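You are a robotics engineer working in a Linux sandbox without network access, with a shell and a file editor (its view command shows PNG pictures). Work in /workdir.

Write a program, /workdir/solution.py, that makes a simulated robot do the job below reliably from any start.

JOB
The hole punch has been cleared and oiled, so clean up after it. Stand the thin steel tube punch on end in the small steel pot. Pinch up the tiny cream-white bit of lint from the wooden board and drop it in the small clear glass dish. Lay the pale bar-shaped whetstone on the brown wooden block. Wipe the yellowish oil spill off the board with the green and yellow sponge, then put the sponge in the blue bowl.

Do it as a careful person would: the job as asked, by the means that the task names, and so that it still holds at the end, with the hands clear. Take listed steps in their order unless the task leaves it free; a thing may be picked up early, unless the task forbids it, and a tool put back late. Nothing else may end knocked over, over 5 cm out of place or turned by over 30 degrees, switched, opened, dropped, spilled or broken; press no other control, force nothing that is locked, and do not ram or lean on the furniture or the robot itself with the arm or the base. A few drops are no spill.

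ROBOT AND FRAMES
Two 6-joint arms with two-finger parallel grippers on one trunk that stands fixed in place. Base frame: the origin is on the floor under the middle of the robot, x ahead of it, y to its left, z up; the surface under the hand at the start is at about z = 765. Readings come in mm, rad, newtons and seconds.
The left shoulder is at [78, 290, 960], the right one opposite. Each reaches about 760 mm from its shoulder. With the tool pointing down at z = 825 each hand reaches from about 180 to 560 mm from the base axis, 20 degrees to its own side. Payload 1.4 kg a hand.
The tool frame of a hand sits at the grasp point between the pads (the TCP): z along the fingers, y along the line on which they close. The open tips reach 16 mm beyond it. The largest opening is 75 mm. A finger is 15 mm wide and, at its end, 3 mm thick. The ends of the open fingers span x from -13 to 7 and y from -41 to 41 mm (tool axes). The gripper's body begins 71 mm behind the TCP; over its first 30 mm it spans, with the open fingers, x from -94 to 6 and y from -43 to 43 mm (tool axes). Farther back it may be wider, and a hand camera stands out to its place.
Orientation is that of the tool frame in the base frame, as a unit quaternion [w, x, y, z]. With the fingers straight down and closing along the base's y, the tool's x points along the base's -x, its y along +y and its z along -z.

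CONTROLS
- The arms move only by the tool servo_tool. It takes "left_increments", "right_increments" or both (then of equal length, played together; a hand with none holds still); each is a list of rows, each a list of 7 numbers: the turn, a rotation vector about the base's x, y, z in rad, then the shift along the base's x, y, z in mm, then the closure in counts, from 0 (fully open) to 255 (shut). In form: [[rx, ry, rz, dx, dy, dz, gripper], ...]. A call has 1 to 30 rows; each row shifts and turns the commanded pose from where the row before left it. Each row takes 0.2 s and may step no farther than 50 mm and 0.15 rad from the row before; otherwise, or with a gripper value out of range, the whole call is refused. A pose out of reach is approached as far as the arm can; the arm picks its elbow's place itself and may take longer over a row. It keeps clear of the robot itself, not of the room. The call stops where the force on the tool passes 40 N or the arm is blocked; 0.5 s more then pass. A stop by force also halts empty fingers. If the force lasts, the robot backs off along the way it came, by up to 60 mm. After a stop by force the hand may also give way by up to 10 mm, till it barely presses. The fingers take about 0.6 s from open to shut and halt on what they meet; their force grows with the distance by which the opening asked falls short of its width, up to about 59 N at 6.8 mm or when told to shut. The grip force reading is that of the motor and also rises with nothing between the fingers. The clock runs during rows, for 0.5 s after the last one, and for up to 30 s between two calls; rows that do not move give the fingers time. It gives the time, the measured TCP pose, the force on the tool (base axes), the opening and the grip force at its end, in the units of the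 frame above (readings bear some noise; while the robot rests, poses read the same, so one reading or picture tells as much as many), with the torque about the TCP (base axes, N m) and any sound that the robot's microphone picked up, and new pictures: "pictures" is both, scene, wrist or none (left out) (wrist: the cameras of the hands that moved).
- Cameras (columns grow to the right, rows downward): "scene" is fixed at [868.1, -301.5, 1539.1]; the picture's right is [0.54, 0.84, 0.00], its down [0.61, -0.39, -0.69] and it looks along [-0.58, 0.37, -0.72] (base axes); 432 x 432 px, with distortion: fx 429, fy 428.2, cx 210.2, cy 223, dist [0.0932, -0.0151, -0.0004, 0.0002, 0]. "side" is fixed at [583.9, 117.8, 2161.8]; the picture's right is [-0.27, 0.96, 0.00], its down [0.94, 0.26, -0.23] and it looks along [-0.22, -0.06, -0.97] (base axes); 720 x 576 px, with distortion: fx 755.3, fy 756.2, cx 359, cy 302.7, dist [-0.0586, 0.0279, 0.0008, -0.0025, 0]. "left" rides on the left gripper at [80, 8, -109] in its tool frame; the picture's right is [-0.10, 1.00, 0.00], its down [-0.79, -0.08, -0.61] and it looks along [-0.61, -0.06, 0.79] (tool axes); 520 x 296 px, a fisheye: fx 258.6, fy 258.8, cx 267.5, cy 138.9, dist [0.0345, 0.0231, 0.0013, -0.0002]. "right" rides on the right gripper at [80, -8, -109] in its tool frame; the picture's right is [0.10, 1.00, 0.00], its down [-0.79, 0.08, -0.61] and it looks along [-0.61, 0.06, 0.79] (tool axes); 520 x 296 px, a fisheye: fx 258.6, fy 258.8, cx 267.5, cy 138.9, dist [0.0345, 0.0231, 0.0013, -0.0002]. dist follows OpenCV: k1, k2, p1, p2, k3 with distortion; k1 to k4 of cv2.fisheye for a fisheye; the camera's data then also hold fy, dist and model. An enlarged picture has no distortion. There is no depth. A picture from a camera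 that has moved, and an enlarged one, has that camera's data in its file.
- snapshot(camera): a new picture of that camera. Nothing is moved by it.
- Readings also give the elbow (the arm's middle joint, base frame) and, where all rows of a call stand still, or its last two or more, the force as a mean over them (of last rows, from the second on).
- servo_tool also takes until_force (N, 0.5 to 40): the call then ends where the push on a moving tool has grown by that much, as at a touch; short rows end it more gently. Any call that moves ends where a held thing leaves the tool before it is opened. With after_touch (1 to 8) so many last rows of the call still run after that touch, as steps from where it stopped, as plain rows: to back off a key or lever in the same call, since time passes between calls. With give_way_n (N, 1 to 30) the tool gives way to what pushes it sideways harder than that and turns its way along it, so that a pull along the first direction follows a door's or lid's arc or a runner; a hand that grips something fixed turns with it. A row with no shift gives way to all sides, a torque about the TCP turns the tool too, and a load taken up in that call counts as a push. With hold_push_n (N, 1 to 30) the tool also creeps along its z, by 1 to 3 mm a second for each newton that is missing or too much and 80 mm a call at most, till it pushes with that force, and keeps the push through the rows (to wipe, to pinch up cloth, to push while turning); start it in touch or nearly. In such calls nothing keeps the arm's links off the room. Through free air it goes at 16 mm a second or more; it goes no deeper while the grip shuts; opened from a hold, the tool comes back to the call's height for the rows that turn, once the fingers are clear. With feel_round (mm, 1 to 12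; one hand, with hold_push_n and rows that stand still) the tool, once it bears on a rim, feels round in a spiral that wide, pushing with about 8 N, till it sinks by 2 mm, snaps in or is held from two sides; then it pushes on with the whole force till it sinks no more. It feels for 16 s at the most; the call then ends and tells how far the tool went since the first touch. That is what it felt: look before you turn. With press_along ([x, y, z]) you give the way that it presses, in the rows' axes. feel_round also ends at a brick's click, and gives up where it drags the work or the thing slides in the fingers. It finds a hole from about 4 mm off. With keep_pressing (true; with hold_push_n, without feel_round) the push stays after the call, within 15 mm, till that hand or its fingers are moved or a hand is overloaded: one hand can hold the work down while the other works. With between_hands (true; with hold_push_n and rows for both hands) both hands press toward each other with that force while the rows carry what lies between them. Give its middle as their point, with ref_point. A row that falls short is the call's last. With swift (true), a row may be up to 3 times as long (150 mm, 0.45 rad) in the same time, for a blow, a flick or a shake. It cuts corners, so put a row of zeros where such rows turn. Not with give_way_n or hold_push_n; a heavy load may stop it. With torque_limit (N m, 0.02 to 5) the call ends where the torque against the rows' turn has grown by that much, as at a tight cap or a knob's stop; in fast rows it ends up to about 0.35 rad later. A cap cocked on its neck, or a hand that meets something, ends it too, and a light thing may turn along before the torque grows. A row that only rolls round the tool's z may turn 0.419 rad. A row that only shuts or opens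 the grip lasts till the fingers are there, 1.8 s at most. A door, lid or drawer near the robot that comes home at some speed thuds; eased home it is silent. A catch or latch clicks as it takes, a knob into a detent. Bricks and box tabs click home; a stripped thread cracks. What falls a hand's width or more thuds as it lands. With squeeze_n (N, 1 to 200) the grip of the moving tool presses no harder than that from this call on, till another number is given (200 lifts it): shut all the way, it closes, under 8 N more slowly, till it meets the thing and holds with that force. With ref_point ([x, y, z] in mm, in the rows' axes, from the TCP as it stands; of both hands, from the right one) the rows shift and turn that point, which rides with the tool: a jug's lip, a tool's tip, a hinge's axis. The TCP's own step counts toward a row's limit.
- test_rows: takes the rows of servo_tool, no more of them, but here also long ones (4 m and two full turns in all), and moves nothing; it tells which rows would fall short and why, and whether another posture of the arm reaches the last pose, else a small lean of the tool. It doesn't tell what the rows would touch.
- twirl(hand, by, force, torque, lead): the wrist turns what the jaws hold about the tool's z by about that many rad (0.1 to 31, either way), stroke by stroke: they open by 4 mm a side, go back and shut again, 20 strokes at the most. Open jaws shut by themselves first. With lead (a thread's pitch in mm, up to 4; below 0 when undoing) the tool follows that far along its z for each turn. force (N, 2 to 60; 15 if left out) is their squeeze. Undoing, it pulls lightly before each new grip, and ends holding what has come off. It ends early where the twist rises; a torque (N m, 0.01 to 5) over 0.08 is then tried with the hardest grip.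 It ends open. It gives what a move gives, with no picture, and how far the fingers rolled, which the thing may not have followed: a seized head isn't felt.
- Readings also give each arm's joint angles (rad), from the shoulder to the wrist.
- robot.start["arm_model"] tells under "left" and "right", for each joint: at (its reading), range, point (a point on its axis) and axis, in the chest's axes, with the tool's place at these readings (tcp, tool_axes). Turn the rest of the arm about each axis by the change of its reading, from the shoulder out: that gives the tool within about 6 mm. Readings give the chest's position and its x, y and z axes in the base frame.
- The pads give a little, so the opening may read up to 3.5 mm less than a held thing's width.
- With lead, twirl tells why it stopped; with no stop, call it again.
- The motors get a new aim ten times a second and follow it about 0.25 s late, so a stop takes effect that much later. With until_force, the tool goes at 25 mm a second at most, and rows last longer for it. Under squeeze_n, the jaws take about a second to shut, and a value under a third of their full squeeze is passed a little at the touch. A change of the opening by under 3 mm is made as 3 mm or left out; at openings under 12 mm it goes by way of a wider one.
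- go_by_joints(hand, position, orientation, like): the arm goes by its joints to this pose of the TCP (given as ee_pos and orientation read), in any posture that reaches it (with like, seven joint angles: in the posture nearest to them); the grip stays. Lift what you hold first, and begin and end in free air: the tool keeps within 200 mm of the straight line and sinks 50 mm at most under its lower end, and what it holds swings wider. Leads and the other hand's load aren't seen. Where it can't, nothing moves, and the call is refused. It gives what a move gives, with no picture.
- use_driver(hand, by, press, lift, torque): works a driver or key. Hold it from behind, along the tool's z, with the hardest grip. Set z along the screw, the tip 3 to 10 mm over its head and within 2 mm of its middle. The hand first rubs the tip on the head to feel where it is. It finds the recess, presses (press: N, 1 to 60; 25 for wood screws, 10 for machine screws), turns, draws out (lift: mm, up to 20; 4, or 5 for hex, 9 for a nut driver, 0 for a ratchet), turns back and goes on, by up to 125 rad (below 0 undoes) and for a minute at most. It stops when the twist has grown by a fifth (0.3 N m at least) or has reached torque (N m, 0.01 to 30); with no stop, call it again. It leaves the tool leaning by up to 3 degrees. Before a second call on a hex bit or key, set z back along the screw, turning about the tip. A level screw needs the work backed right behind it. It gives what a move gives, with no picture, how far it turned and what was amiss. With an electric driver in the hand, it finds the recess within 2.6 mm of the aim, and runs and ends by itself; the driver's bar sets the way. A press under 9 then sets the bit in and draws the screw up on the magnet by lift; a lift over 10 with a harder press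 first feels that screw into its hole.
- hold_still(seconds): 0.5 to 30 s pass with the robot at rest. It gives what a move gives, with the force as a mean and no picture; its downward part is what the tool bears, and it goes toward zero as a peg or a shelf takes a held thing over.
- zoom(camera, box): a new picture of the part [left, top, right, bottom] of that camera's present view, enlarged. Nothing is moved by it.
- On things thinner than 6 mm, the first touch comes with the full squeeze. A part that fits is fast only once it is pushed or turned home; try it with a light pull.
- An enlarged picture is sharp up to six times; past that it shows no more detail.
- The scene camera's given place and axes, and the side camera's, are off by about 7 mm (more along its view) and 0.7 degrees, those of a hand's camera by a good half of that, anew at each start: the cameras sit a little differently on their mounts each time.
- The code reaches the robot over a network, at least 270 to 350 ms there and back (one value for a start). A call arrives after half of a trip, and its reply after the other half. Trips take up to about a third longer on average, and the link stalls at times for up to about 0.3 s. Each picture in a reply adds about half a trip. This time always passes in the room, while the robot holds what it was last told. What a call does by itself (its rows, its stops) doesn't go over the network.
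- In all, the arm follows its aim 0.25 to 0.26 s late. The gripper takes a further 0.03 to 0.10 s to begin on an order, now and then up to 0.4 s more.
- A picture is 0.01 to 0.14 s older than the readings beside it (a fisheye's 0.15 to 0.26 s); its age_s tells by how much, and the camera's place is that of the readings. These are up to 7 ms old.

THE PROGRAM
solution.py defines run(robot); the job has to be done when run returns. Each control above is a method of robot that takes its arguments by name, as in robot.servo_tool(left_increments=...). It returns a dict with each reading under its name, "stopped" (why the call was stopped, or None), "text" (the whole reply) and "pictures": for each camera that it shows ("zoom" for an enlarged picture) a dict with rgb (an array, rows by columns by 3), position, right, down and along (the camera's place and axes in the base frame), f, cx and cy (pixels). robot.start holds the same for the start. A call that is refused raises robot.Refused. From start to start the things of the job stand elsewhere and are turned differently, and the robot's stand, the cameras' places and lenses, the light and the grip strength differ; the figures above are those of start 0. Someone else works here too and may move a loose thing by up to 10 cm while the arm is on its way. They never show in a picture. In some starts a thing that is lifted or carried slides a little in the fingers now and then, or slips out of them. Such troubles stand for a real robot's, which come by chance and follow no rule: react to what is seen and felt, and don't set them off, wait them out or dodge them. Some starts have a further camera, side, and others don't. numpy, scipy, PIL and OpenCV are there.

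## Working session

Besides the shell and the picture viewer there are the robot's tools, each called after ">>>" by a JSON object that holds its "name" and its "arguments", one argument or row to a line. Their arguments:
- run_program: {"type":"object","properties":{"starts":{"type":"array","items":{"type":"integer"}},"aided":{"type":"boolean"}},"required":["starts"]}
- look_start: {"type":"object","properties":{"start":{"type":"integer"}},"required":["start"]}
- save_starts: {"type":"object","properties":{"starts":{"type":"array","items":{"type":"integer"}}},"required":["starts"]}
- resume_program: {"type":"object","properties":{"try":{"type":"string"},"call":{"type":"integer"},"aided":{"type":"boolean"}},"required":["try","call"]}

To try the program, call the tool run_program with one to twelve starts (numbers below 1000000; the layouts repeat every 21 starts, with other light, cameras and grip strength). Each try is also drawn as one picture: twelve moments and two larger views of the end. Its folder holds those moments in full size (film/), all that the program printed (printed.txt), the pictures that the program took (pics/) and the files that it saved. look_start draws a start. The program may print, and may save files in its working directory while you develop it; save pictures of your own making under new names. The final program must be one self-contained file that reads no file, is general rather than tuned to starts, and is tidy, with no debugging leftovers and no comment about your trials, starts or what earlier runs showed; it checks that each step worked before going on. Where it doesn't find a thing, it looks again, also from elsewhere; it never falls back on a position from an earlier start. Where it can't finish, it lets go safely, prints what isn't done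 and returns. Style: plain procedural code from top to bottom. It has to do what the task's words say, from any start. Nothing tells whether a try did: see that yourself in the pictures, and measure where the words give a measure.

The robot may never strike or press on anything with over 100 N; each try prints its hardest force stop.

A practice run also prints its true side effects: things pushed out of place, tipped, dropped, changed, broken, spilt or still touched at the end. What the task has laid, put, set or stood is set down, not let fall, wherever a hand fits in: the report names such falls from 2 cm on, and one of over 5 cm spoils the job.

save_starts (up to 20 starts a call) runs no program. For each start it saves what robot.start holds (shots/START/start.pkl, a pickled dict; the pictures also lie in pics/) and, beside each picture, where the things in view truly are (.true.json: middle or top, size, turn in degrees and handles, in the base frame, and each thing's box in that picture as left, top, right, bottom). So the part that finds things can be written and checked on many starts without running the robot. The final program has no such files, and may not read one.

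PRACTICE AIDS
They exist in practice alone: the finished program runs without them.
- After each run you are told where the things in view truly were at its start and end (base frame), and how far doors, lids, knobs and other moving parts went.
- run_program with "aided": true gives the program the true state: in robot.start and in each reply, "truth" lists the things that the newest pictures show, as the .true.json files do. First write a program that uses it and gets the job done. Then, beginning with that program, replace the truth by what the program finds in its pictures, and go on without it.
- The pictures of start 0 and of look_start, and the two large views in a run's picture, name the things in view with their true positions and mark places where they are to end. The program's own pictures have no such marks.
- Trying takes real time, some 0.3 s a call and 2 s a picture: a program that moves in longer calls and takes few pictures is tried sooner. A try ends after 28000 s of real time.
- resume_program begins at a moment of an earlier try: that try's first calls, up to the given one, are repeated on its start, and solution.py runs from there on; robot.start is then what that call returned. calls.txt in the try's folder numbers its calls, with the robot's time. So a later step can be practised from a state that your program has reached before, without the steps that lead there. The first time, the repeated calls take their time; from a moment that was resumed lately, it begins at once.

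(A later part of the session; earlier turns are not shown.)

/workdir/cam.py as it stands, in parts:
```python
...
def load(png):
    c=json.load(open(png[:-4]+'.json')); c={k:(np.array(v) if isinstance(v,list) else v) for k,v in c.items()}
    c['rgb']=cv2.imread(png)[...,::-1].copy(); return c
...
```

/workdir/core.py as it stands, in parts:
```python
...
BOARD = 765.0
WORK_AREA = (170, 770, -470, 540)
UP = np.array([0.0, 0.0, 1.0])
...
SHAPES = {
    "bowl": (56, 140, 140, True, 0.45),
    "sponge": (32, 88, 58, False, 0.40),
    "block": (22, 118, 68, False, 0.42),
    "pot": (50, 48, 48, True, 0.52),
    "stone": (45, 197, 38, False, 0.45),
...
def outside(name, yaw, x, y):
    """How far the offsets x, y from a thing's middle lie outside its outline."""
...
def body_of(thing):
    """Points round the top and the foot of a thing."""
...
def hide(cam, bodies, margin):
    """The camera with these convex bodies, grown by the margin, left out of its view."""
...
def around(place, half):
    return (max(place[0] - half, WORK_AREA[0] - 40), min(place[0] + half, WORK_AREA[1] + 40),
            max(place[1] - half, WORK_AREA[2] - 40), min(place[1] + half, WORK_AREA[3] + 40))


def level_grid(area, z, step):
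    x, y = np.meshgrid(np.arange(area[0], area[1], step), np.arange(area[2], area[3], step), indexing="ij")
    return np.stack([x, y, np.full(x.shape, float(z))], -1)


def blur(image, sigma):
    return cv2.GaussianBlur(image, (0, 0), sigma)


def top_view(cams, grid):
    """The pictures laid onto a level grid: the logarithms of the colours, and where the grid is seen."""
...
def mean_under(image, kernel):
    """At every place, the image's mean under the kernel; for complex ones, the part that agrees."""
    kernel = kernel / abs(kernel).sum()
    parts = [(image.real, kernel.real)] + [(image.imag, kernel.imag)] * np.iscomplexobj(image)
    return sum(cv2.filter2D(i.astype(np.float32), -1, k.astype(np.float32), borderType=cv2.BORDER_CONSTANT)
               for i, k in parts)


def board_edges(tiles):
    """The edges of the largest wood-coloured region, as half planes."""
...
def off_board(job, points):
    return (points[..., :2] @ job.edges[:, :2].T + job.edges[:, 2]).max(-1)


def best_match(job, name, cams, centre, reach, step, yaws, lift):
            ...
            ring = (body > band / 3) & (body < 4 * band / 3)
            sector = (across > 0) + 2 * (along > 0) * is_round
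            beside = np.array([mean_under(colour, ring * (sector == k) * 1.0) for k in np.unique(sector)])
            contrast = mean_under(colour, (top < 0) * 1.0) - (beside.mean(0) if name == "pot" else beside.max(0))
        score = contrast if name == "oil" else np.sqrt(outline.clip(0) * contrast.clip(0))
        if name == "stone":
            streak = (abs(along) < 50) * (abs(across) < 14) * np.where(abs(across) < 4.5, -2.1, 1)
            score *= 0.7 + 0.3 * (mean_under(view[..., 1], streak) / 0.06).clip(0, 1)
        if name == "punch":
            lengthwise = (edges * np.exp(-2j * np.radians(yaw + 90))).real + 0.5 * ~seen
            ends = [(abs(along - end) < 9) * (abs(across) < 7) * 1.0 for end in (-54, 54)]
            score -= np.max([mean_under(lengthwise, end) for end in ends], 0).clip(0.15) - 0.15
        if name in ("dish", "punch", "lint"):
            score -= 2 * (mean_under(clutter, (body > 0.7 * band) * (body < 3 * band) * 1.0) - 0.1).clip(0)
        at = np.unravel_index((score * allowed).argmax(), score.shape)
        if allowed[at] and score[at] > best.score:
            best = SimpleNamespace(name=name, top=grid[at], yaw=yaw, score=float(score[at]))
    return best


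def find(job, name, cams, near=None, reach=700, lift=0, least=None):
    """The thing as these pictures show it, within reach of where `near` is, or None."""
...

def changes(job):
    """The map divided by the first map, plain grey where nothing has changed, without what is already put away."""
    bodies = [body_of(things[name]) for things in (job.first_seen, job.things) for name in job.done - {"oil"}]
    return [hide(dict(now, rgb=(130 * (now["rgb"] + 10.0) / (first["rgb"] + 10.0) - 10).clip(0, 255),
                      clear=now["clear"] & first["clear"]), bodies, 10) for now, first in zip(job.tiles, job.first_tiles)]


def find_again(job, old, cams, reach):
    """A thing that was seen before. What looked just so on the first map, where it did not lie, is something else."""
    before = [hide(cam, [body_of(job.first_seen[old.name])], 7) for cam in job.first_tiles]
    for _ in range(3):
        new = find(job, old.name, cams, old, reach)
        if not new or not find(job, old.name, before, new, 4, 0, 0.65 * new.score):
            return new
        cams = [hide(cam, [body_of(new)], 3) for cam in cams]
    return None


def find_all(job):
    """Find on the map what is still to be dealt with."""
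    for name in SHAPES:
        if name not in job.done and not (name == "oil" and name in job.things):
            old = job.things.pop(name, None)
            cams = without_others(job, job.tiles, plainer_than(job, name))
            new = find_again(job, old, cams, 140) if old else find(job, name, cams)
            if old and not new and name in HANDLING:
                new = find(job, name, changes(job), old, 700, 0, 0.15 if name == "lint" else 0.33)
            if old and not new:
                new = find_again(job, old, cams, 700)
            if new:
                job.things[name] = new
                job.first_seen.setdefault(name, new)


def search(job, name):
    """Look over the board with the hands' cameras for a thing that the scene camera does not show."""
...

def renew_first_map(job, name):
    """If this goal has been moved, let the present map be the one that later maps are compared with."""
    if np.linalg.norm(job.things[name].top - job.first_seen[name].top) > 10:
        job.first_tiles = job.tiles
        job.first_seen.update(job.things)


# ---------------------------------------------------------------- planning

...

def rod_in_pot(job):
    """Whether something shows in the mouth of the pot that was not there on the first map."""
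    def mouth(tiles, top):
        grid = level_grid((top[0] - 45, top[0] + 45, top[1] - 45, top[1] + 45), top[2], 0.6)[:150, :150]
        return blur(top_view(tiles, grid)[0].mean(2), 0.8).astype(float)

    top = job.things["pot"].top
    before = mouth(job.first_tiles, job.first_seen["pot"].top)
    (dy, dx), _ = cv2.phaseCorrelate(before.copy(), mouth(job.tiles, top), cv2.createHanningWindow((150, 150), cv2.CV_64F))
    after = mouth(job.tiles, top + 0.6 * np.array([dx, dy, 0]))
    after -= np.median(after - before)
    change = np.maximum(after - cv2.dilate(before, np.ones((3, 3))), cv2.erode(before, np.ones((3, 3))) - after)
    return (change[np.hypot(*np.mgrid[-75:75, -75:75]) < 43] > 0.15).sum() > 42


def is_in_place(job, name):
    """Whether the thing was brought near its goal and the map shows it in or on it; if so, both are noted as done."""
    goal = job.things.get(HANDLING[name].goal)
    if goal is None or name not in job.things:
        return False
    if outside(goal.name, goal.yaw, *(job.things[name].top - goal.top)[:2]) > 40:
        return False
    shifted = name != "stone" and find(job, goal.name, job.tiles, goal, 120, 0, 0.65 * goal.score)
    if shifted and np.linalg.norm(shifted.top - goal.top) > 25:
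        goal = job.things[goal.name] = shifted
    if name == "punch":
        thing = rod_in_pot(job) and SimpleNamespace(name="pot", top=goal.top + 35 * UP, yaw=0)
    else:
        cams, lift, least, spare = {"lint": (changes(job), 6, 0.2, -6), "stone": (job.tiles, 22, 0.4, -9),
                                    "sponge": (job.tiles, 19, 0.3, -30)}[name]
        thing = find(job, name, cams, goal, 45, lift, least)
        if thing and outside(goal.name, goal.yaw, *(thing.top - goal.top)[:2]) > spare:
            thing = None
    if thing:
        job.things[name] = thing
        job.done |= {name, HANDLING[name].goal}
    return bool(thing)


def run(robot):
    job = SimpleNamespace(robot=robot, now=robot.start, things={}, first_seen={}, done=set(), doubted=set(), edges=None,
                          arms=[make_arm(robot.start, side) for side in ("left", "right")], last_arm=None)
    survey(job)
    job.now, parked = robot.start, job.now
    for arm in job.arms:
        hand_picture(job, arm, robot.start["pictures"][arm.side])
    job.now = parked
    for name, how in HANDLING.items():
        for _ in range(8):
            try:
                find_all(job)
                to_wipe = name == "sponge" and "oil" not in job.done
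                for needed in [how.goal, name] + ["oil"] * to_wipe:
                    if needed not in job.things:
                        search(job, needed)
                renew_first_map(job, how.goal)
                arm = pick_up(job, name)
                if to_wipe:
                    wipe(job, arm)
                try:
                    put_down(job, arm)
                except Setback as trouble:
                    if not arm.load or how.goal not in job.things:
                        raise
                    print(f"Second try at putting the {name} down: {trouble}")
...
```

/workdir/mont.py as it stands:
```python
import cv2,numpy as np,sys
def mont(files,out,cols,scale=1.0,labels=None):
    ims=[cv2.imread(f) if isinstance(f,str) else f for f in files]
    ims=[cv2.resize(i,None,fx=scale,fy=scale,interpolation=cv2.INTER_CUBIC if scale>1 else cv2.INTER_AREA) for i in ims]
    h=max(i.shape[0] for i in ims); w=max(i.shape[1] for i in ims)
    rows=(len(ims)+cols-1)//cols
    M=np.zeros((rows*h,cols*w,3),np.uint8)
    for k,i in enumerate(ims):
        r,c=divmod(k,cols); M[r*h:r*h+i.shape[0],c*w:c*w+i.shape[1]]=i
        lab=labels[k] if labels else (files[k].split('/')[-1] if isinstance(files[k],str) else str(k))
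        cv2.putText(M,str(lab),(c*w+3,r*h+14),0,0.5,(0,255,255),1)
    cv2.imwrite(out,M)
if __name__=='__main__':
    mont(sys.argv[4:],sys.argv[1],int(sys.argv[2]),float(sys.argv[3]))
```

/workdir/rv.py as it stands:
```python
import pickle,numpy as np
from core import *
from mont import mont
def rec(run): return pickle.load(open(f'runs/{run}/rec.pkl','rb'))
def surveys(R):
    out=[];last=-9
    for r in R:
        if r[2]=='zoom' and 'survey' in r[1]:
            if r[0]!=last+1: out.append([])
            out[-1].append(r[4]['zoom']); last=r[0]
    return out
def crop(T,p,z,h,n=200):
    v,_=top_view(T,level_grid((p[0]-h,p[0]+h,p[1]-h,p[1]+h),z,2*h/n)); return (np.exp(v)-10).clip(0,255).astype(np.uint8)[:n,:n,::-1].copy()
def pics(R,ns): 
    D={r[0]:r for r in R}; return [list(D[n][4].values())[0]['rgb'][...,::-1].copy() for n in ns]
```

View /workdir/v/a.png

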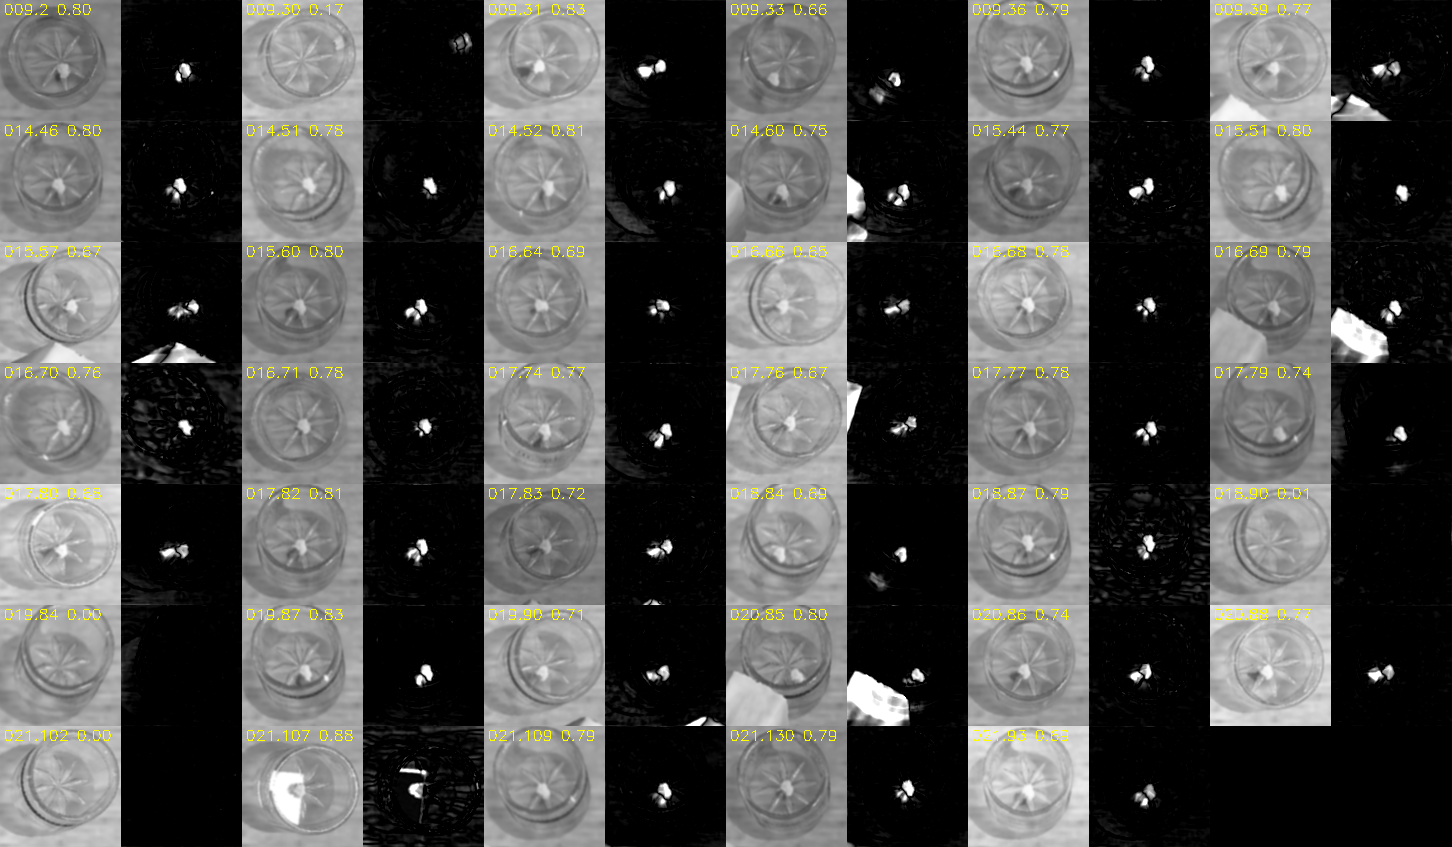

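```bash
cd /workdir; cp core.py core021.py; python - <<'E'
s=open('core.py').read()
old=s[s.index('def changes(job):'):s.index('def find_again(')]
new='''def changes(job):
    """The map divided by the first map, plain grey where nothing has changed, without what is already put away."""
    bodies = [body_of(things[name]) for things in (job.first_seen, job.things) for name in job.done - {"oil"}]
    return [hide(dict(now, rgb=(130 * (now["rgb"] + 10.0) / (first["rgb"] + 10.0) - 10).clip(0, 255),
                      clear=now["clear"] & first["clear"]), bodies, 10) for now, first in zip(job.tiles, job.first_tiles)]


def novelty(job, grid, slid=0):
    """How much lighter or darker each spot is than on the first map, since which it has slid by so much."""
    (before, known), (after, seen) = top_view(job.first_tiles, grid - slid), top_view(job.tiles, grid)
    before, after = blur(before.mean(2), 0.8), blur(after.mean(2), 0.8)
    after -= np.median(after - before)
    change = np.maximum(after - cv2.dilate(before, np.ones((3, 3))), cv2.erode(before, np.ones((3, 3))) - after)
    return change.clip(0) * (known & seen)


def new_speck(job, grid, allowed, slid=0):
    """The lint, as a small spot among the allowed ones that was not there on the first map, or None."""
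    change = (novelty(job, grid, slid) / 0.2).clip(0, 1)
    distance = np.hypot(*np.mgrid[-30:31, -30:31]) * (grid[1, 0, 0] - grid[0, 0, 0])
    score = mean_under(change, (distance < 4.5) * 1.0) - mean_under(change, (abs(distance - 14) < 3) * 1.0)
    at = np.unravel_index((score * allowed).argmax(), score.shape)
    return SimpleNamespace(name="lint", top=grid[at], yaw=0, score=score[at]) if score[at] > 0.35 else None


def stray_lint(job):
    """The lint where it has got to on the board, or None. Where things were or have been put, all is changed."""
    grid = level_grid(WORK_AREA, BOARD + SHAPES["lint"][0], 0.8)
    others = [job.first_seen["lint"]] + [things[name] for things in (job.first_seen, job.things) for name in job.done]
    allowed = top_view([hide(cam, map(body_of, others), 12) for cam in job.tiles], grid)[1]
    speck = new_speck(job, grid, allowed & (off_board(job, grid) < 0))
    return speck and (find(job, "lint", job.tiles, speck, 6, 0, 0.1) or speck)


'''
s=s.replace(old,new)
s=s.replace('''                new = find(job, name, changes(job), old, 700, 0, 0.15 if name == "lint" else 0.33)
''','''                new = stray_lint(job) if name == "lint" else find(job, name, changes(job), old, 700, 0, 0.33)
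''')
old=s[s.index('def rod_in_pot(job):'):s.index('def is_in_place(')]
new='''def inside_of(job, name, level):
    """A fine grid at a level in the pot or dish, each spot's distance from its middle, and how far it has slid."""
    first, top = job.first_seen[name].top, job.things[name].top
    narrow, wide = (level_grid(around(place, half), BOARD + level, 0.6) for place, half in ((first, 31), (top, 43)))
    before, after = top_view(job.first_tiles, narrow)[0].mean(2), top_view(job.tiles, wide)[0].mean(2)
    fit = cv2.matchTemplate(*(blur(view, 0.8) - blur(view, 4) for view in (after, before)), cv2.TM_CCOEFF_NORMED)
    slid = wide[np.unravel_index(fit.argmax(), fit.shape)] - narrow[0, 0]
    return wide, np.linalg.norm((wide - first - slid)[..., :2], axis=-1), slid


'''
s=s.replace(old,new)
old=s[s.index('    if name == "punch":\n        thing = rod_in_pot'):s.index('    if thing:\n        job.things[name] = thing\n        job.done')]
new='''    if name == "punch":
        grid, distance, slid = inside_of(job, "pot", SHAPES["pot"][0])
        shows = (novelty(job, grid, slid)[distance < 26] > 0.15).sum() > 42
        thing = shows and SimpleNamespace(name="pot", top=goal.top + 35 * UP, yaw=0)
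    elif name == "lint":
        grid, distance, slid = inside_of(job, "dish", 9)
        thing = new_speck(job, grid, distance < 19, slid)
    else:
        lift, least, spare = (22, 0.4, -9) if name == "stone" else (19, 0.3, -30)
        thing = find(job, name, job.tiles, goal, 45, lift, least)
        if thing and outside(goal.name, goal.yaw, *(thing.top - goal.top)[:2]) > spare:
            thing = None
'''
s=s.replace(old,new)
open('core.py','w').write(s)
E
cat > d43.py <<'E'
from rv import *
import core,core021,glob,sys,time
_m=core.mean_under
for f in sorted(glob.glob('ds/*.pkl')):
    S,F=pickle.load(open(f,'rb'))
    first=[hide(c,[],0) for c in S[0][0]]
    job=SimpleNamespace(first_tiles=first,first_seen=dict(F),things=dict(F),done=set(),edges=board_edges(first))
    row=[]
    for k in range(1,min(len(S),4)):
        job.tiles=[hide(c,[],0) for c in S[k][0]]; T=S[k][1]
        grid,dist,slid=inside_of(job,'pot',50); n=(novelty(job,grid,slid)[dist<26]>0.15).sum()
        inpot=np.linalg.norm((T['punch'][0]-T['pot'][0])[:2])<25
        grid,dist,slid=inside_of(job,'dish',9); sp=new_speck(job,grid,dist<19,slid)
        ind=np.linalg.norm((T['lint'][0]-T['dish'][0])[:2])<22
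        job.done={'punch','pot'} if inpot else set(); job.things['punch']=SimpleNamespace(name='pot',top=F['pot'].top+35*UP,yaw=0)
        t=time.time()
        st=stray_lint(job) if 'lint' in F and 'punch' in F and T['stone'][0][2]<800 else None
        t=time.time()-t
        off=F['dish'].top-S[0][1]['dish'][0]
        row.append(f'pot{int(inpot)} {n:4d} dish{int(ind)} {sp.score if sp else 0:.2f} '+(f'stray {(st.top-off-T["lint"][0])[:2].round()} {st.score:.2f}' if st else ''))
    print(f[3:-4],' | '.join(row),flush=True)
E
OMP_NUM_THREADS=1 timeout 570 python d43.py
```

```text
009_start2 pot1  380 dish0 0.00 stray [ 251. -341.] 0.14 | pot1  380 dish1 0.79 stray [-185. -213.] 0.89 | pot1  379 dish1 0.80 stray [ 105. -305.] 0.13
009_start30 pot0    0 dish0 0.00 stray [-0.  0.] 0.18 | pot0    0 dish0 0.00 stray [ 180. -418.] 0.54 | pot0    0 dish0 0.00 stray [  45. -376.] 0.55
009_start31 pot1  128 dish0 0.00 stray [ 180. -338.] 0.85 | pot1  128 dish0 0.00 stray [ 180. -338.] 0.85 | pot1  126 dish1 0.80 stray [  36. -297.] 0.85
009_start33 pot1  220 dish0 0.00 stray [ 276. -336.] 0.11 | pot1  217 dish1 0.59 stray [ 124. -291.] 0.11 | pot1  221 dish1 0.59 
009_start36 pot1  637 dish0 0.00 stray [ 177. -330.] 0.65 | pot1  642 dish1 0.79 stray [-7. -1.] 0.53 | pot1  636 dish1 0.79 
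009_start39 pot1  687 dish0 0.00 stray [ 179. -316.] 0.11 | pot1  676 dish1 0.73 stray [  34. -279.] 0.11 | pot1  680 dish1 0.73 stray [184. 166.] 0.85
014_start46 pot1  385 dish0 0.00 stray [149.  53.] 0.53 | pot1  386 dish1 0.79 stray [-6. -1.] 0.56 | pot1  381 dish1 0.79 
014_start51 pot1  459 dish0 0.00 stray [ 281. -282.] 0.82 | pot1  453 dish0 0.00 stray [ 272. -276.] 0.82 | pot1  461 dish1 0.78 stray [ 140. -246.] 0.82
014_start52 pot1  387 dish0 0.00 stray [ 189. -334.] 0.13 | pot1  380 dish1 0.80 stray [  45. -299.] 0.12 | pot1  389 dish1 0.80 
014_start60 pot1  389 dish0 0.00  | pot1  385 dish1 0.75 stray [-6. -0.] 0.54 | pot1  392 dish1 0.75 stray [-6. -0.] 0.55
015_start44 pot1  695 dish0 0.00 stray [ 253. -337.] 0.13 | pot1  699 dish1 0.76 stray [-7.  4.] 0.44 | pot1  725 dish1 0.75 
015_start51 pot1 1202 dish0 0.00 stray [ 399. -238.] 0.79 | pot1 1215 dish1 0.80 stray [-3. -0.] 0.61 | pot1 1211 dish1 0.79 stray [-4. -0.] 0.59
015_start57 pot0    0 dish0 0.00 stray [ -18. -319.] 0.74 | pot1  440 dish0 0.00 stray [ 176. -328.] 0.70 | pot1  442 dish1 0.65 stray [  33. -296.] 0.70
015_start60 pot1  426 dish0 0.00 stray [ 179. -320.] 0.12 | pot1  424 dish1 0.80 stray [-6. -1.] 0.57 | pot1  413 dish1 0.79 
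016_start64 pot1  880 dish0 0.00 stray [ 237. -321.] 0.82 | pot1  937 dish1 0.68 stray [  95. -282.] 0.82 | pot1  930 dish1 0.69 
016_start66 pot1  462 dish0 0.00 stray [ 133. -251.] 0.67 | pot1  455 dish1 0.63 stray [-196.  341.] 0.76 | pot1  421 dish1 0.62 
016_start68 pot1  163 dish0 0.00 stray [ 192. -234.] 0.48 | pot1  165 dish1 0.78 stray [-3. -1.] 0.49 | pot1  165 dish1 0.78 
016_start69 pot0    0 dish0 0.00 stray [  36. -258.] 0.63 | pot1  386 dish0 0.00 stray [ 134. -239.] 0.30 | pot1  410 dish1 0.78 stray [  -9. -205.] 0.31
016_start70 pot1  519 dish0 0.00  | pot1  517 dish1 0.71  | pot1  516 dish1 0.72 
016_start71 pot1  363 dish0 0.00 stray [ 188. -226.] 0.73 | pot1  360 dish1 0.77 stray [  48. -189.] 0.79 | pot1  365 dish1 0.78 
017_start74 pot1  411 dish0 0.00 stray [  56. -470.] 0.58 | pot1  408 dish1 0.76 stray [-7.  2.] 0.51 | pot1  410 dish1 0.72 stray [-7.  2.] 0.50
017_start76 pot1  263 dish0 0.00 stray [ 301. -345.] 0.80 | pot1  255 dish1 0.65 stray [ 160. -308.] 0.80 | pot1  264 dish1 0.67 
017_start77 pot1  177 dish0 0.00 stray [ 240. -315.] 0.20 | pot1  179 dish1 0.77 stray [-3.  2.] 0.50 | pot1  189 dish1 0.78 
017_start79 pot1  631 dish0 0.00 stray [ 237. -320.] 0.18 | pot1  636 dish1 0.74 stray [-202.  350.] 0.85 | pot1  628 dish1 0.74 
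017_start80 pot1  967 dish0 0.00 stray [ 198. -321.] 0.11 | pot1  959 dish1 0.68 stray [-266.  323.] 0.85 | pot1  978 dish1 0.68 
017_start82 pot1  472 dish0 0.00 stray [ 251. -308.] 0.17 | pot1  474 dish1 0.79 stray [ 109. -270.] 0.17 | pot1  475 dish1 0.79 
017_start83 pot1  271 dish0 0.00 stray [ 277. -312.] 0.89 | pot1  285 dish1 0.73 stray [ 135. -275.] 0.89 | pot1  277 dish1 0.73 
018_start84 pot1  498 dish0 0.00 stray [ 241. -180.] 0.60 | pot1  499 dish1 0.69 stray [-8.  5.] 0.45 | pot1  488 dish1 0.70 stray [-8.  4.] 0.47
018_start87 pot1  181 dish0 0.00 stray [ 170. -246.] 0.68 | pot1  178 dish1 0.75 stray [  32. -212.] 0.68 | pot1  172 dish1 0.75 
018_start90 pot0    1 dish0 0.00 stray [ 236. -254.] 0.78 | pot0    0 dish0 0.00 stray [ 235. -254.] 0.76 | pot0    1 dish0 0.00 stray [ 235. -254.] 0.78
019_start84 pot1  403 dish0 0.00 stray [ 242. -180.] 0.59 | pot1  399 dish0 0.00 stray [ 248. -179.] 0.58 | pot1  410 dish0 0.00 
019_start87 pot1  439 dish0 0.00 stray [ 175. -240.] 0.74 | pot1  437 dish1 0.82 stray [-8. -2.] 0.43 | pot1  438 dish1 0.82 
019_start90 pot1  495 dish0 0.00 stray [ 149. -362.] 0.61 | pot1  484 dish1 0.70 stray [-3.  7.] 0.47 | pot1  487 dish1 0.70 
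020_start85 pot1  364 dish0 0.00 stray [ 251. -217.] 0.92 | pot1  362 dish0 0.00 stray [ 251. -218.] 0.92 | pot1  358 dish1 0.68 stray [ 103. -186.] 0.92
020_start86 pot0    0 dish0 0.00  | pot1  214 dish0 0.00 stray [ 262. -329.] 0.63 | pot1  228 dish0 0.00 stray [ 262. -329.] 0.63
020_start88 pot0    0 dish0 0.00  | pot1 3849 dish0 0.00 stray [ 315. -179.] 0.94 | pot1 3857 dish0 0.00 stray [ 315. -179.] 0.94
021_start102 pot1  363 dish0 0.00 stray [ 178. -321.] 0.12 | pot1  363 dish0 0.00 stray [-2.  3.] 0.35 | pot1  361 dish0 0.00 stray [-2.  3.] 0.36
021_start107 pot1  745 dish0 0.00 stray [ 254. -338.] 0.12 | pot1  737 dish1 0.77 stray [ 115. -300.] 0.11 | pot1  744 dish1 0.77 stray [ 115. -300.] 0.11
021_start109 pot1  653 dish0 0.00 stray [144.  46.] 0.59 | pot1  655 dish1 0.79 stray [-6. -1.] 0.52 | pot1  645 dish1 0.79 
021_start130 pot0    0 dish0 0.00 stray [  41. -284.] 0.78 | pot0    0 dish0 0.00 stray [  41. -284.] 0.79 | pot1  287 dish0 0.00 stray [ 40. -33.] 0.80
021_start93 pot1  440 dish0 0.00 stray [ 277. -296.] 0.79 | pot1  435 dish1 0.68 stray [ 133. -259.] 0.79 | pot1  443 dish1 0.68 
```

```bash
cd /workdir; cat > d44.py <<'E'
from rv import *
import core,glob,sys,time
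ims=[];labs=[]
for f in sorted(glob.glob('ds/*.pkl')):
    S,F=pickle.load(open(f,'rb'))
    if 'lint' not in F: continue
    ks=[k for k in range(len(S)) if np.linalg.norm((S[k][1]['punch'][0]-S[k][1]['pot'][0])[:2])<25]
    if len(ks)<2: continue
    k=ks[0]
    first=[hide(c,[],0) for c in S[k][0]]
    job=SimpleNamespace(first_tiles=first,tiles=[hide(c,[],0) for c in S[k+1][0]],first_seen=dict(F),things=dict(F),done=set(),edges=board_edges(first))
    grid=level_grid(WORK_AREA,BOARD+3,0.8)
    change=(novelty(job,grid)/0.2).clip(0,1)
    d=np.hypot(*np.mgrid[-30:31,-30:31])*0.8
    a=mean_under(change,(d<4.5)*1.0); b=mean_under(change,(abs(d-14)<3)*1.0); c=mean_under(change,(abs(d-20)<4)*1.0)
    on=off_board(job,grid)<0
    far=lambda p,r: np.linalg.norm((grid-p)[...,:2],axis=-1)>r
    off=F['dish'].top-S[0][1]['dish'][0]; L=S[k+1][1]['lint'][0]+off
    row=[]
    for sc in (a-b,a-3*b,a-2*b-2*c):
        al=on&far(F['lint'].top,14)&far(L,18)
        at=np.unravel_index((sc*al).argmax(),sc.shape)
        row.append(f'old {sc[~far(F["lint"].top,14)].max():.2f} new {sc[~far(L,18)].max():.2f} false {sc[at]:.2f} {grid[at][:2].round()}')
    print(f[3:-4],' | '.join(row),flush=True)
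    if sc[at]>0.3:
        for T in (first,job.tiles): ims.append(crop(T,grid[at],768,50,160)); labs.append(f[3:-4])
mont(ims,'v/a.png',8,1,labs)
E
OMP_NUM_THREADS=1 timeout 570 python d44.py
```

```text
009_start2 old 0.54 new 0.77 false 0.77 [ 332. -256.] | old 0.53 new 0.76 false 0.58 [ 332. -256.] | old 0.53 new 0.76 false 0.36 [ 332. -256.]
009_start31 old 0.00 new 0.00 false 0.17 [ 298. -112.] | old 0.00 new 0.00 false 0.13 [ 298. -112.] | old -0.00 new 0.00 false 0.14 [ 298. -111.]
009_start33 old 0.58 new 0.60 false 0.21 [508.  36.] | old 0.58 new 0.44 false 0.13 [507. 204.] | old 0.58 new 0.50 false 0.13 [507. 204.]
009_start36 old 0.66 new 0.79 false 0.58 [456. 484.] | old 0.65 new 0.79 false 0.21 [415. 488.] | old 0.65 new 0.79 false 0.16 [414. 488.]
009_start39 old 0.49 new 0.74 false 0.70 [ 297. -133.] | old 0.49 new 0.72 false 0.47 [ 295. -132.] | old 0.49 new 0.72 false 0.48 [ 292. -132.]
014_start46 old 0.58 new 0.80 false 0.10 [ 382. -179.] | old 0.57 new 0.79 false 0.07 [ 382. -179.] | old 0.56 new 0.79 false 0.07 [ 382. -179.]
014_start51 old 0.88 new 0.88 false 0.76 [ 444. -204.] | old 0.76 new 0.76 false 0.40 [ 337. -210.] | old 0.80 new 0.80 false 0.43 [ 337. -210.]
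014_start52 old 0.65 new 0.78 false 0.37 [ 418. -238.] | old 0.63 new 0.78 false 0.15 [ 418. -237.] | old 0.62 new 0.78 false 0.11 [ 432. -233.]
014_start60 old 0.56 new 0.73 false 0.22 [463. 429.] | old 0.55 new 0.73 false 0.14 [462. 429.] | old 0.54 new 0.73 false 0.14 [462. 429.]
015_start44 old 0.59 new 0.79 false 0.16 [ 460. -236.] | old 0.58 new 0.70 false 0.14 [ 460. -236.] | old 0.58 new 0.69 false 0.13 [ 460. -236.]
015_start51 old 0.65 new 0.81 false 0.80 [ 429. -211.] | old 0.64 new 0.80 false 0.41 [ 429. -211.] | old 0.63 new 0.79 false 0.44 [ 428. -211.]
015_start57 old 0.53 new 0.69 false 0.10 [ 356. -152.] | old 0.53 new 0.65 false 0.06 [ 356. -152.] | old 0.52 new 0.67 false 0.06 [ 356. -152.]
015_start60 old 0.57 new 0.79 false 0.63 [394. 392.] | old 0.56 new 0.79 false 0.30 [395. 392.] | old 0.55 new 0.79 false 0.24 [394. 392.]
016_start64 old 0.56 new 0.67 false 0.29 [325. 448.] | old 0.55 new 0.67 false 0.18 [324. 447.] | old 0.55 new 0.67 false 0.17 [324. 447.]
016_start66 old 0.53 new 0.61 false 0.76 [252. 414.] | old 0.50 new 0.61 false 0.31 [252. 414.] | old 0.50 new 0.60 false 0.29 [252. 412.]
016_start68 old 0.52 new 0.80 false 0.25 [226. 375.] | old 0.52 new 0.79 false 0.18 [226. 374.] | old 0.51 new 0.79 false 0.17 [ 422. -232.]
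016_start69 old 0.57 new 0.71 false 0.43 [252. 344.] | old 0.55 new 0.59 false 0.12 [384.  44.] | old 0.55 new 0.49 false 0.09 [384.  44.]
016_start70 old 0.65 new 0.70 false 0.30 [485.  50.] | old 0.65 new 0.50 false 0.14 [486.  -1.] | old 0.65 new 0.35 false 0.13 [486.  -1.]
016_start71 old 0.54 new 0.78 false 0.13 [ 524. -167.] | old 0.53 new 0.78 false 0.11 [ 524. -167.] | old 0.52 new 0.78 false 0.10 [ 524. -167.]
017_start74 old 0.58 new 0.75 false 0.71 [324. 446.] | old 0.57 new 0.75 false 0.16 [408. 476.] | old 0.57 new 0.75 false 0.31 [324. 447.]
017_start76 old 0.53 new 0.66 false 0.09 [ 326. -158.] | old 0.52 new 0.64 false 0.06 [ 368. -156.] | old 0.51 new 0.65 false 0.05 [ 368. -156.]
017_start77 old 0.57 new 0.77 false 0.14 [541. 427.] | old 0.54 new 0.76 false 0.12 [541. 427.] | old 0.53 new 0.76 false 0.12 [542. 427.]
017_start79 old 0.66 new 0.74 false 0.86 [255. 413.] | old 0.66 new 0.74 false 0.61 [255. 413.] | old 0.66 new 0.71 false 0.63 [255. 413.]
017_start80 old 0.49 new 0.69 false 0.84 [244. 379.] | old 0.49 new 0.66 false 0.55 [244. 380.] | old 0.49 new 0.67 false 0.65 [244. 380.]
017_start82 old 0.57 new 0.79 false 0.34 [445. 362.] | old 0.55 new 0.79 false 0.25 [549. 428.] | old 0.55 new 0.79 false 0.25 [548. 429.]
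017_start83 old 0.54 new 0.71 false 0.11 [ 316. -164.] | old 0.52 new 0.70 false 0.08 [ 316. -164.] | old 0.52 new 0.70 false 0.06 [ 316. -164.]
018_start84 old 0.66 new 0.70 false 0.21 [429. 232.] | old 0.65 new 0.70 false 0.17 [429. 232.] | old 0.65 new 0.63 false 0.17 [429. 232.]
018_start87 old 0.62 new 0.60 false 0.33 [480.  43.] | old 0.62 new 0.29 false 0.16 [480.  42.] | old 0.62 new 0.01 false 0.05 [415.  73.]
019_start84 old 0.83 new 0.83 false 0.26 [427. 236.] | old 0.77 new 0.77 false 0.23 [427. 235.] | old 0.79 new 0.79 false 0.23 [427. 235.]
019_start87 old 0.62 new 0.80 false 0.07 [ 475. -136.] | old 0.62 new 0.79 false 0.06 [ 474. -136.] | old 0.62 new 0.79 false 0.06 [ 475. -136.]
019_start90 old 0.56 new 0.69 false 0.54 [245. 356.] | old 0.54 new 0.68 false 0.13 [ 425. -137.] | old 0.53 new 0.66 false 0.12 [ 426. -137.]
020_start85 old 0.02 new 0.02 false 0.60 [340. 441.] | old 0.02 new 0.02 false 0.41 [436. 475.] | old 0.01 new 0.01 false 0.37 [432. 474.]
020_start86 old 0.00 new 0.00 false 0.25 [437. 361.] | old 0.00 new 0.00 false 0.15 [436. 361.] | old -0.00 new 0.00 false 0.16 [438. 360.]
020_start88 old 0.00 new 0.00 false 0.70 [ 288. -117.] | old 0.00 new 0.00 false 0.63 [ 288. -117.] | old 0.00 new 0.00 false 0.64 [ 288. -117.]
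021_start102 old 0.54 new 0.92 false 0.07 [538. 195.] | old 0.53 new 0.92 false 0.07 [538. 195.] | old 0.53 new 0.92 false 0.07 [538. 195.]
021_start107 old 0.50 new 0.69 false 0.81 [ 206. -217.] | old 0.50 new 0.38 false 0.43 [ 206. -217.] | old 0.50 new 0.26 false 0.40 [ 206. -218.]
021_start109 old 0.65 new 0.79 false 0.51 [593. 429.] | old 0.64 new 0.79 false 0.28 [593. 430.] | old 0.64 new 0.79 false 0.31 [592. 430.]
021_start130 old 0.58 new 0.80 false 0.49 [444. 438.] | old 0.57 new 0.79 false 0.24 [413. 448.] | old 0.57 new 0.80 false 0.21 [412. 448.]
021_start93 old 0.52 new 0.67 false 0.72 [432. 359.] | old 0.52 new 0.67 false 0.38 [432. 360.] | old 0.51 new 0.67 false 0.31 [432. 360.]
```

View /workdir/v/a.png

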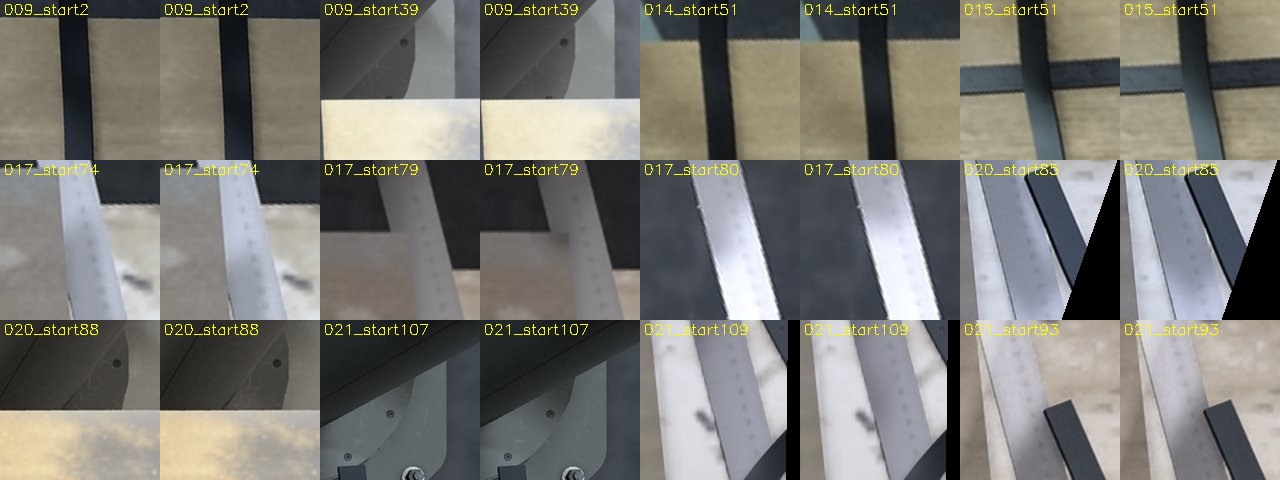

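```bash
cd /workdir; cat > d45.py <<'E'
from rv import *
import core,glob,sys,time
res=[]
for f in sorted(glob.glob('ds/*.pkl')):
    S,F=pickle.load(open(f,'rb'))
    if 'lint' not in F: continue
    ks=[k for k in range(len(S)) if np.linalg.norm((S[k][1]['punch'][0]-S[k][1]['pot'][0])[:2])<25]
    if len(ks)<2: continue
    k=ks[0]
    first=[hide(c,[],0) for c in S[k][0]]
    job=SimpleNamespace(first_tiles=first,tiles=[hide(c,[],0) for c in S[k+1][0]],first_seen=dict(F),things=dict(F),done=set(),edges=board_edges(first))
    grid=level_grid(WORK_AREA,BOARD+3,0.8)
    (before, known), (after, seen) = top_view(job.first_tiles, grid), top_view(job.tiles, grid)
    before, after = blur(before.mean(2), 0.8), blur(after.mean(2), 0.8)
    d=np.hypot(*np.mgrid[-30:31,-30:31])*0.8
    on=off_board(job,grid)<0
    far=lambda p,r: np.linalg.norm((grid-p)[...,:2],axis=-1)>r
    off=F['dish'].top-S[0][1]['dish'][0]; L=S[k+1][1]['lint'][0]+off
    row=[];r=[]
    ok=(known&seen)
    for mode in range(3):
        diff=(after-before)*ok
        base=[blur(diff,5),blur(diff,3),cv2.medianBlur((diff*100+128).clip(0,255).round().astype(np.uint8),25)/100-1.28][mode]
        af=after-base
        ch=np.maximum(af-cv2.dilate(before,np.ones((3,3))),cv2.erode(before,np.ones((3,3)))-af).clip(0)*ok
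        change=(ch/0.2).clip(0,1)
        sc=mean_under(change,(d<4.5)*1.0)-mean_under(change,(abs(d-14)<3)*1.0)
        al=on&far(F['lint'].top,14)&far(L,18)
        at=np.unravel_index((sc*al).argmax(),sc.shape)
        r+=[sc[~far(F["lint"].top,14)].max(),sc[~far(L,18)].max(),sc[at]]
        row.append(f'old {r[-3]:.2f} new {r[-2]:.2f} false {r[-1]:.2f} {grid[at][:2].round()}')
    if max(r[2::3])>0.2: print(f[3:-4],' | '.join(row),flush=True)
    res.append(r)
res=np.array(res); g=res[:,0]>0.1
print('min',res[g].min(0).round(2),'\nmed',np.median(res[g],0).round(2),'\nmax',res.max(0).round(2))
E
OMP_NUM_THREADS=1 timeout 570 python d45.py
```

```text
009_start2 old 0.46 new 0.69 false 0.24 [ 334. -255.] | old 0.29 new 0.47 false 0.10 [ 334. -255.] | old 0.57 new 0.79 false 0.48 [ 333. -256.]
009_start36 old 0.49 new 0.68 false 0.17 [456. 486.] | old 0.30 new 0.45 false 0.09 [456. 487.] | old 0.66 new 0.80 false 0.25 [352. 460.]
009_start39 old 0.42 new 0.53 false 0.14 [ 298. -133.] | old 0.22 new 0.31 false 0.04 [ 256. -120.] | old 0.49 new 0.69 false 0.37 [ 298. -133.]
014_start51 old 0.76 new 0.76 false 0.27 [ 438. -203.] | old 0.66 new 0.66 false 0.07 [ 423. -201.] | old 0.87 new 0.87 false 0.50 [ 439. -204.]
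015_start51 old 0.46 new 0.69 false 0.27 [ 428. -207.] | old 0.24 new 0.44 false 0.15 [ 428. -208.] | old 0.67 new 0.83 false 0.47 [ 432. -208.]
015_start60 old 0.48 new 0.71 false 0.11 [365. 409.] | old 0.30 new 0.50 false 0.06 [364. 410.] | old 0.57 new 0.80 false 0.26 [400. 392.]
016_start66 old 0.43 new 0.52 false 0.34 [246. 408.] | old 0.22 new 0.34 false 0.11 [243. 404.] | old 0.54 new 0.62 false 0.62 [247. 410.]
016_start69 old 0.45 new 0.63 false 0.29 [261. 349.] | old 0.27 new 0.41 false 0.13 [416.  36.] | old 0.57 new 0.71 false 0.19 [388.  78.]
016_start70 old 0.45 new 0.53 false 0.21 [480.  50.] | old 0.22 new 0.31 false 0.15 [492.  50.] | old 0.65 new 0.65 false 0.27 [484.  49.]
017_start74 old 0.49 new 0.67 false 0.25 [330. 437.] | old 0.31 new 0.43 false 0.16 [330. 437.] | old 0.59 new 0.76 false 0.32 [334. 440.]
017_start79 old 0.49 new 0.61 false 0.34 [254. 414.] | old 0.29 new 0.35 false 0.17 [462. 492.] | old 0.66 new 0.76 false 0.72 [254. 414.]
017_start80 old 0.42 new 0.54 false 0.33 [ 285. -211.] | old 0.23 new 0.34 false 0.18 [ 285. -212.] | old 0.49 new 0.64 false 0.39 [ 285. -205.]
018_start87 old 0.46 new 0.49 false 0.28 [416.  74.] | old 0.29 new 0.35 false 0.26 [465.  56.] | old 0.62 new 0.60 false 0.33 [452.  96.]
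020_start85 old 0.02 new 0.02 false 0.17 [435. 476.] | old 0.01 new 0.01 false 0.08 [433. 476.] | old 0.02 new 0.02 false 0.39 [436. 476.]
020_start88 old 0.00 new 0.00 false 0.15 [ 289. -120.] | old 0.00 new 0.00 false 0.05 [ 288. -122.] | old 0.00 new 0.00 false 0.42 [ 289. -120.]
021_start107 old 0.44 new 0.48 false 0.27 [502. -39.] | old 0.28 new 0.34 false 0.16 [501. -39.] | old 0.51 new 0.69 false 0.44 [504. -40.]
021_start109 old 0.47 new 0.69 false 0.12 [595. 428.] | old 0.28 new 0.44 false 0.04 [596. 428.] | old 0.65 new 0.80 false 0.21 [598. 430.]
021_start93 old 0.41 new 0.57 false 0.19 [431. 362.] | old 0.22 new 0.35 false 0.10 [430. 364.] | old 0.52 new 0.67 false 0.40 [431. 360.]
min [0.41 0.48 0.01 0.22 0.29 0.01 0.49 0.6  0.03] 
med [0.46 0.66 0.11 0.28 0.44 0.06 0.57 0.76 0.17] 
max [0.76 0.87 0.34 0.66 0.83 0.26 0.87 0.92 0.72]
```

```bash
cd /workdir; python - <<'E'
s=open('core.py').read()
old=s[s.index('def changes(job):'):s.index('def find_all(')]
new='''def changes(job):
    """The map divided by the old map: plain grey where nothing has changed."""
    return [dict(now, rgb=(130 * (now["rgb"] + 10.0) / (old["rgb"] + 10.0) - 10).clip(0, 255),
                 clear=now["clear"] & old["clear"]) for now, old in zip(job.tiles, job.old_tiles)]


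def novelty(job, grid, slid=0):
    """How much lighter or darker each spot is than on the old map, since which it has slid by so much.

    Soft shadows and slight shifts do not count.
    """
    (before, known), (after, seen) = top_view(job.old_tiles, grid - slid), top_view(job.tiles, grid)
    before, after = blur(before.mean(2), 0.8), blur(after.mean(2), 0.8)
    after -= blur((after - before) * (known & seen), 4 / (grid[1, 0, 0] - grid[0, 0, 0]))
    change = np.maximum(after - cv2.dilate(before, np.ones((3, 3))), cv2.erode(before, np.ones((3, 3))) - after)
    return change.clip(0) * (known & seen)


def new_speck(job, grid, weight, slid=0):
    """The lint, as a small spot that was not there on the old map, or None."""
    change = (novelty(job, grid, slid) / 0.2).clip(0, 1)
    distance = np.hypot(*np.mgrid[-30:31, -30:31]) * (grid[1, 0, 0] - grid[0, 0, 0])
    score = weight * (mean_under(change, (distance < 4.5) * 1.0) - mean_under(change, (abs(distance - 14) < 3) * 1.0))
    at = np.unravel_index(score.argmax(), score.shape)
    return SimpleNamespace(name="lint", top=grid[at], yaw=0, score=score[at]) if score[at] > 0.3 else None


def stray_lint(job, last):
    """The lint where it has fallen or sprung to on the board, or None; the place it has left has changed too."""
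    grid = level_grid(WORK_AREA, last.top[2], 0.8)
    to_last, to_old = (np.linalg.norm((grid - t.top)[..., :2], axis=-1) for t in (last, job.old_things["lint"]))
    speck = new_speck(job, grid, (off_board(job, grid) < 0) * (to_old > 14) * (1 - to_last / 1000))
    return speck and (find(job, "lint", job.tiles, speck, 6, 0, 0.1) or speck)


def find_again(job, old, cams, reach, least=None):
    """A thing that was seen before. What looked just so on the old map, where it did not lie, is something else."""
    before = [hide(cam, [body_of(job.old_things[old.name])], 7) for cam in job.old_tiles]
    for _ in range(3):
        new = find(job, old.name, cams, old, reach, 0, least)
        if not new or not find(job, old.name, before, new, 4, 0, 0.65 * new.score):
            return new
        cams = [hide(cam, [body_of(new)], 3) for cam in cams]
    return None


'''
s=s.replace(old,new)
s=s.replace('new = find_again(job, old, cams, 140) if old else find(job, name, cams)','new = find_again(job, old, cams, 140, 0.8 * SHAPES[name][4]) if old else find(job, name, cams)')
s=s.replace('stray_lint(job) if','stray_lint(job, old) if')
old=s[s.index('def renew_first_map('):s.index('# ---------------------------------------------------------------- planning')]
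new='''def keep_map(job):
    """Let the present map be the old one, with which later maps are compared."""
    job.old_tiles = job.tiles
    job.old_things.update(job.things)


def has_moved(job, name):
    return np.linalg.norm(job.things[name].top - job.old_things[name].top) > 10


'''
s=s.replace(old,new)
s=s.replace('''    job.things[name] = new
    renew_first_map(job, name)
''','''    job.things[name] = new
    if has_moved(job, name):
        keep_map(job)
''')
s=s.replace('''                renew_first_map(job, how.goal)
''','''                if attempt == 0 or has_moved(job, how.goal):
                    keep_map(job)
''')
s=s.replace('''        for _ in range(8):
            try:
                find_all''','''        for attempt in range(8):
            try:
                find_all''')
s=s.replace('first_tiles','old_tiles').replace('first_seen','old_things')
open('core.py','w').write(s)
E
grep -n "first map\|first_\b" core.py; cat > d43.py <<'E'
from rv import *
import core,glob,sys,time
for f in sorted(glob.glob('ds/*.pkl')):
    S,F=pickle.load(open(f,'rb'))
    first=[hide(c,[],0) for c in S[0][0]]
    job=SimpleNamespace(old_tiles=first,old_things=dict(F),things=dict(F),done=set(),edges=board_edges(first))
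    row=[];kept=False
    for k in range(1,min(len(S),4)):
        job.tiles=[hide(c,[],0) for c in S[k][0]]; T=S[k][1]
        inpot=np.linalg.norm((T['punch'][0]-T['pot'][0])[:2])<25
        if not kept:
            grid,dist,slid=inside_of(job,'pot',50); n=(novelty(job,grid,slid)[dist<26]>0.15).sum()
            row.append(f'pot{int(inpot)} {n:4d}')
            if inpot: kept=True; job.old_tiles=job.tiles
            continue
        grid,dist,slid=inside_of(job,'dish',9); sp=new_speck(job,grid,dist<19,slid)
        ind=np.linalg.norm((T['lint'][0]-T['dish'][0])[:2])<22
        st=stray_lint(job,F['lint']) if 'lint' in F and T['stone'][0][2]<800 else None
        off=F['dish'].top-S[0][1]['dish'][0]
        row.append(f'dish{int(ind)} {sp.score if sp else 0:.2f} '+(f'stray {(st.top-off-T["lint"][0])[:2].round()} {st.score:.2f}' if st else ''))
        if ind: break
    print(f[3:-4],' | '.join(row),flush=True)
E
OMP_NUM_THREADS=1 timeout 570 python d43.py
```

```text
009_start2 pot1  270 | dish1 0.71 stray [-3. -1.] 0.52
009_start30 pot0    0 | pot0    0 | pot0    0
009_start31 pot1  114 | dish0 0.00  | dish1 0.63 stray [-2.  5.] 0.54
009_start33 pot1  202 | dish1 0.50 stray [-5.  3.] 0.54
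009_start36 pot1  920 | dish1 0.69 stray [-7. -1.] 0.52
009_start39 pot1  282 | dish1 0.56 stray [-2.  6.] 0.51
014_start46 pot1  446 | dish1 0.74 stray [-6. -1.] 0.56
014_start51 pot1  422 | dish0 0.00 stray [3. 3.] 0.78 | dish1 0.72 stray [-4. -1.] 0.59
014_start52 pot1  249 | dish1 0.74 stray [-4. -0.] 0.50
014_start60 pot1  567 | dish1 0.68 stray [-6.  0.] 0.54
015_start44 pot1  399 | dish1 0.67 stray [-7.  4.] 0.44
015_start51 pot1 1463 | dish1 0.69 stray [-4. -1.] 0.61
015_start57 pot0    0 | pot1  459 | dish1 0.57 stray [-4.  8.] 0.45
015_start60 pot1  513 | dish1 0.72 stray [-6. -0.] 0.55
016_start64 pot1  741 | dish1 0.60 stray [-3. -1.] 0.55
016_start66 pot1  303 | dish1 0.55 stray [-1.  8.] 0.35
016_start68 pot1  131 | dish1 0.73 stray [-3. -1.] 0.49
016_start69 pot0    0 | pot1  512 | dish1 0.72 stray [-6.  1.] 0.43
016_start70 pot1  572 | dish1 0.60 stray [-4. -5.] 0.57
016_start71 pot1  270 | dish1 0.71 stray [-2. -1.] 0.50
017_start74 pot1  557 | dish1 0.68 stray [-7.  2.] 0.51
017_start76 pot1  250 | dish1 0.55 stray [-5.  5.] 0.38
017_start77 pot1  146 | dish1 0.72 stray [-3.  2.] 0.50
017_start79 pot1  899 | dish1 0.63 stray [-8.  1.] 0.52
017_start80 pot1  499 | dish1 0.59 stray [-0.  5.] 0.41
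017_start82 pot1  476 | dish1 0.72 stray [-6.  1.] 0.48
017_start83 pot1  211 | dish1 0.64 stray [-4.  4.] 0.43
018_start84 pot1  710 | dish1 0.56 stray [-8.  4.] 0.49
018_start87 pot1  126 | dish1 0.69 stray [-7. -1.] 0.52
018_start90 pot0    0 | pot0    0 | pot0    0
019_start84 pot1  643 | dish0 0.00  | dish0 0.00 
019_start87 pot1  670 | dish1 0.77 stray [-8. -1.] 0.45
019_start90 pot1  357 | dish1 0.62 stray [-4.  6.] 0.50
020_start85 pot1  493 | dish0 0.00  | dish1 0.60 stray [-8.  2.] 0.49
020_start86 pot0    0 | pot1  241 | dish0 0.00 
020_start88 pot0    0 | pot1 2498 | dish0 0.00 
021_start102 pot1  398 | dish0 0.00 stray [-2.  3.] 0.36 | dish0 0.00 stray [-2.  3.] 0.37
021_start107 pot1  551 | dish1 0.54 stray [-5. -5.] 0.27
021_start109 pot1  869 | dish1 0.71 stray [-7. -2.] 0.54
021_start130 pot0    0 | pot0    0 | pot1  234
021_start93 pot1  436 | dish1 0.58 stray [-5. -0.] 0.33
```

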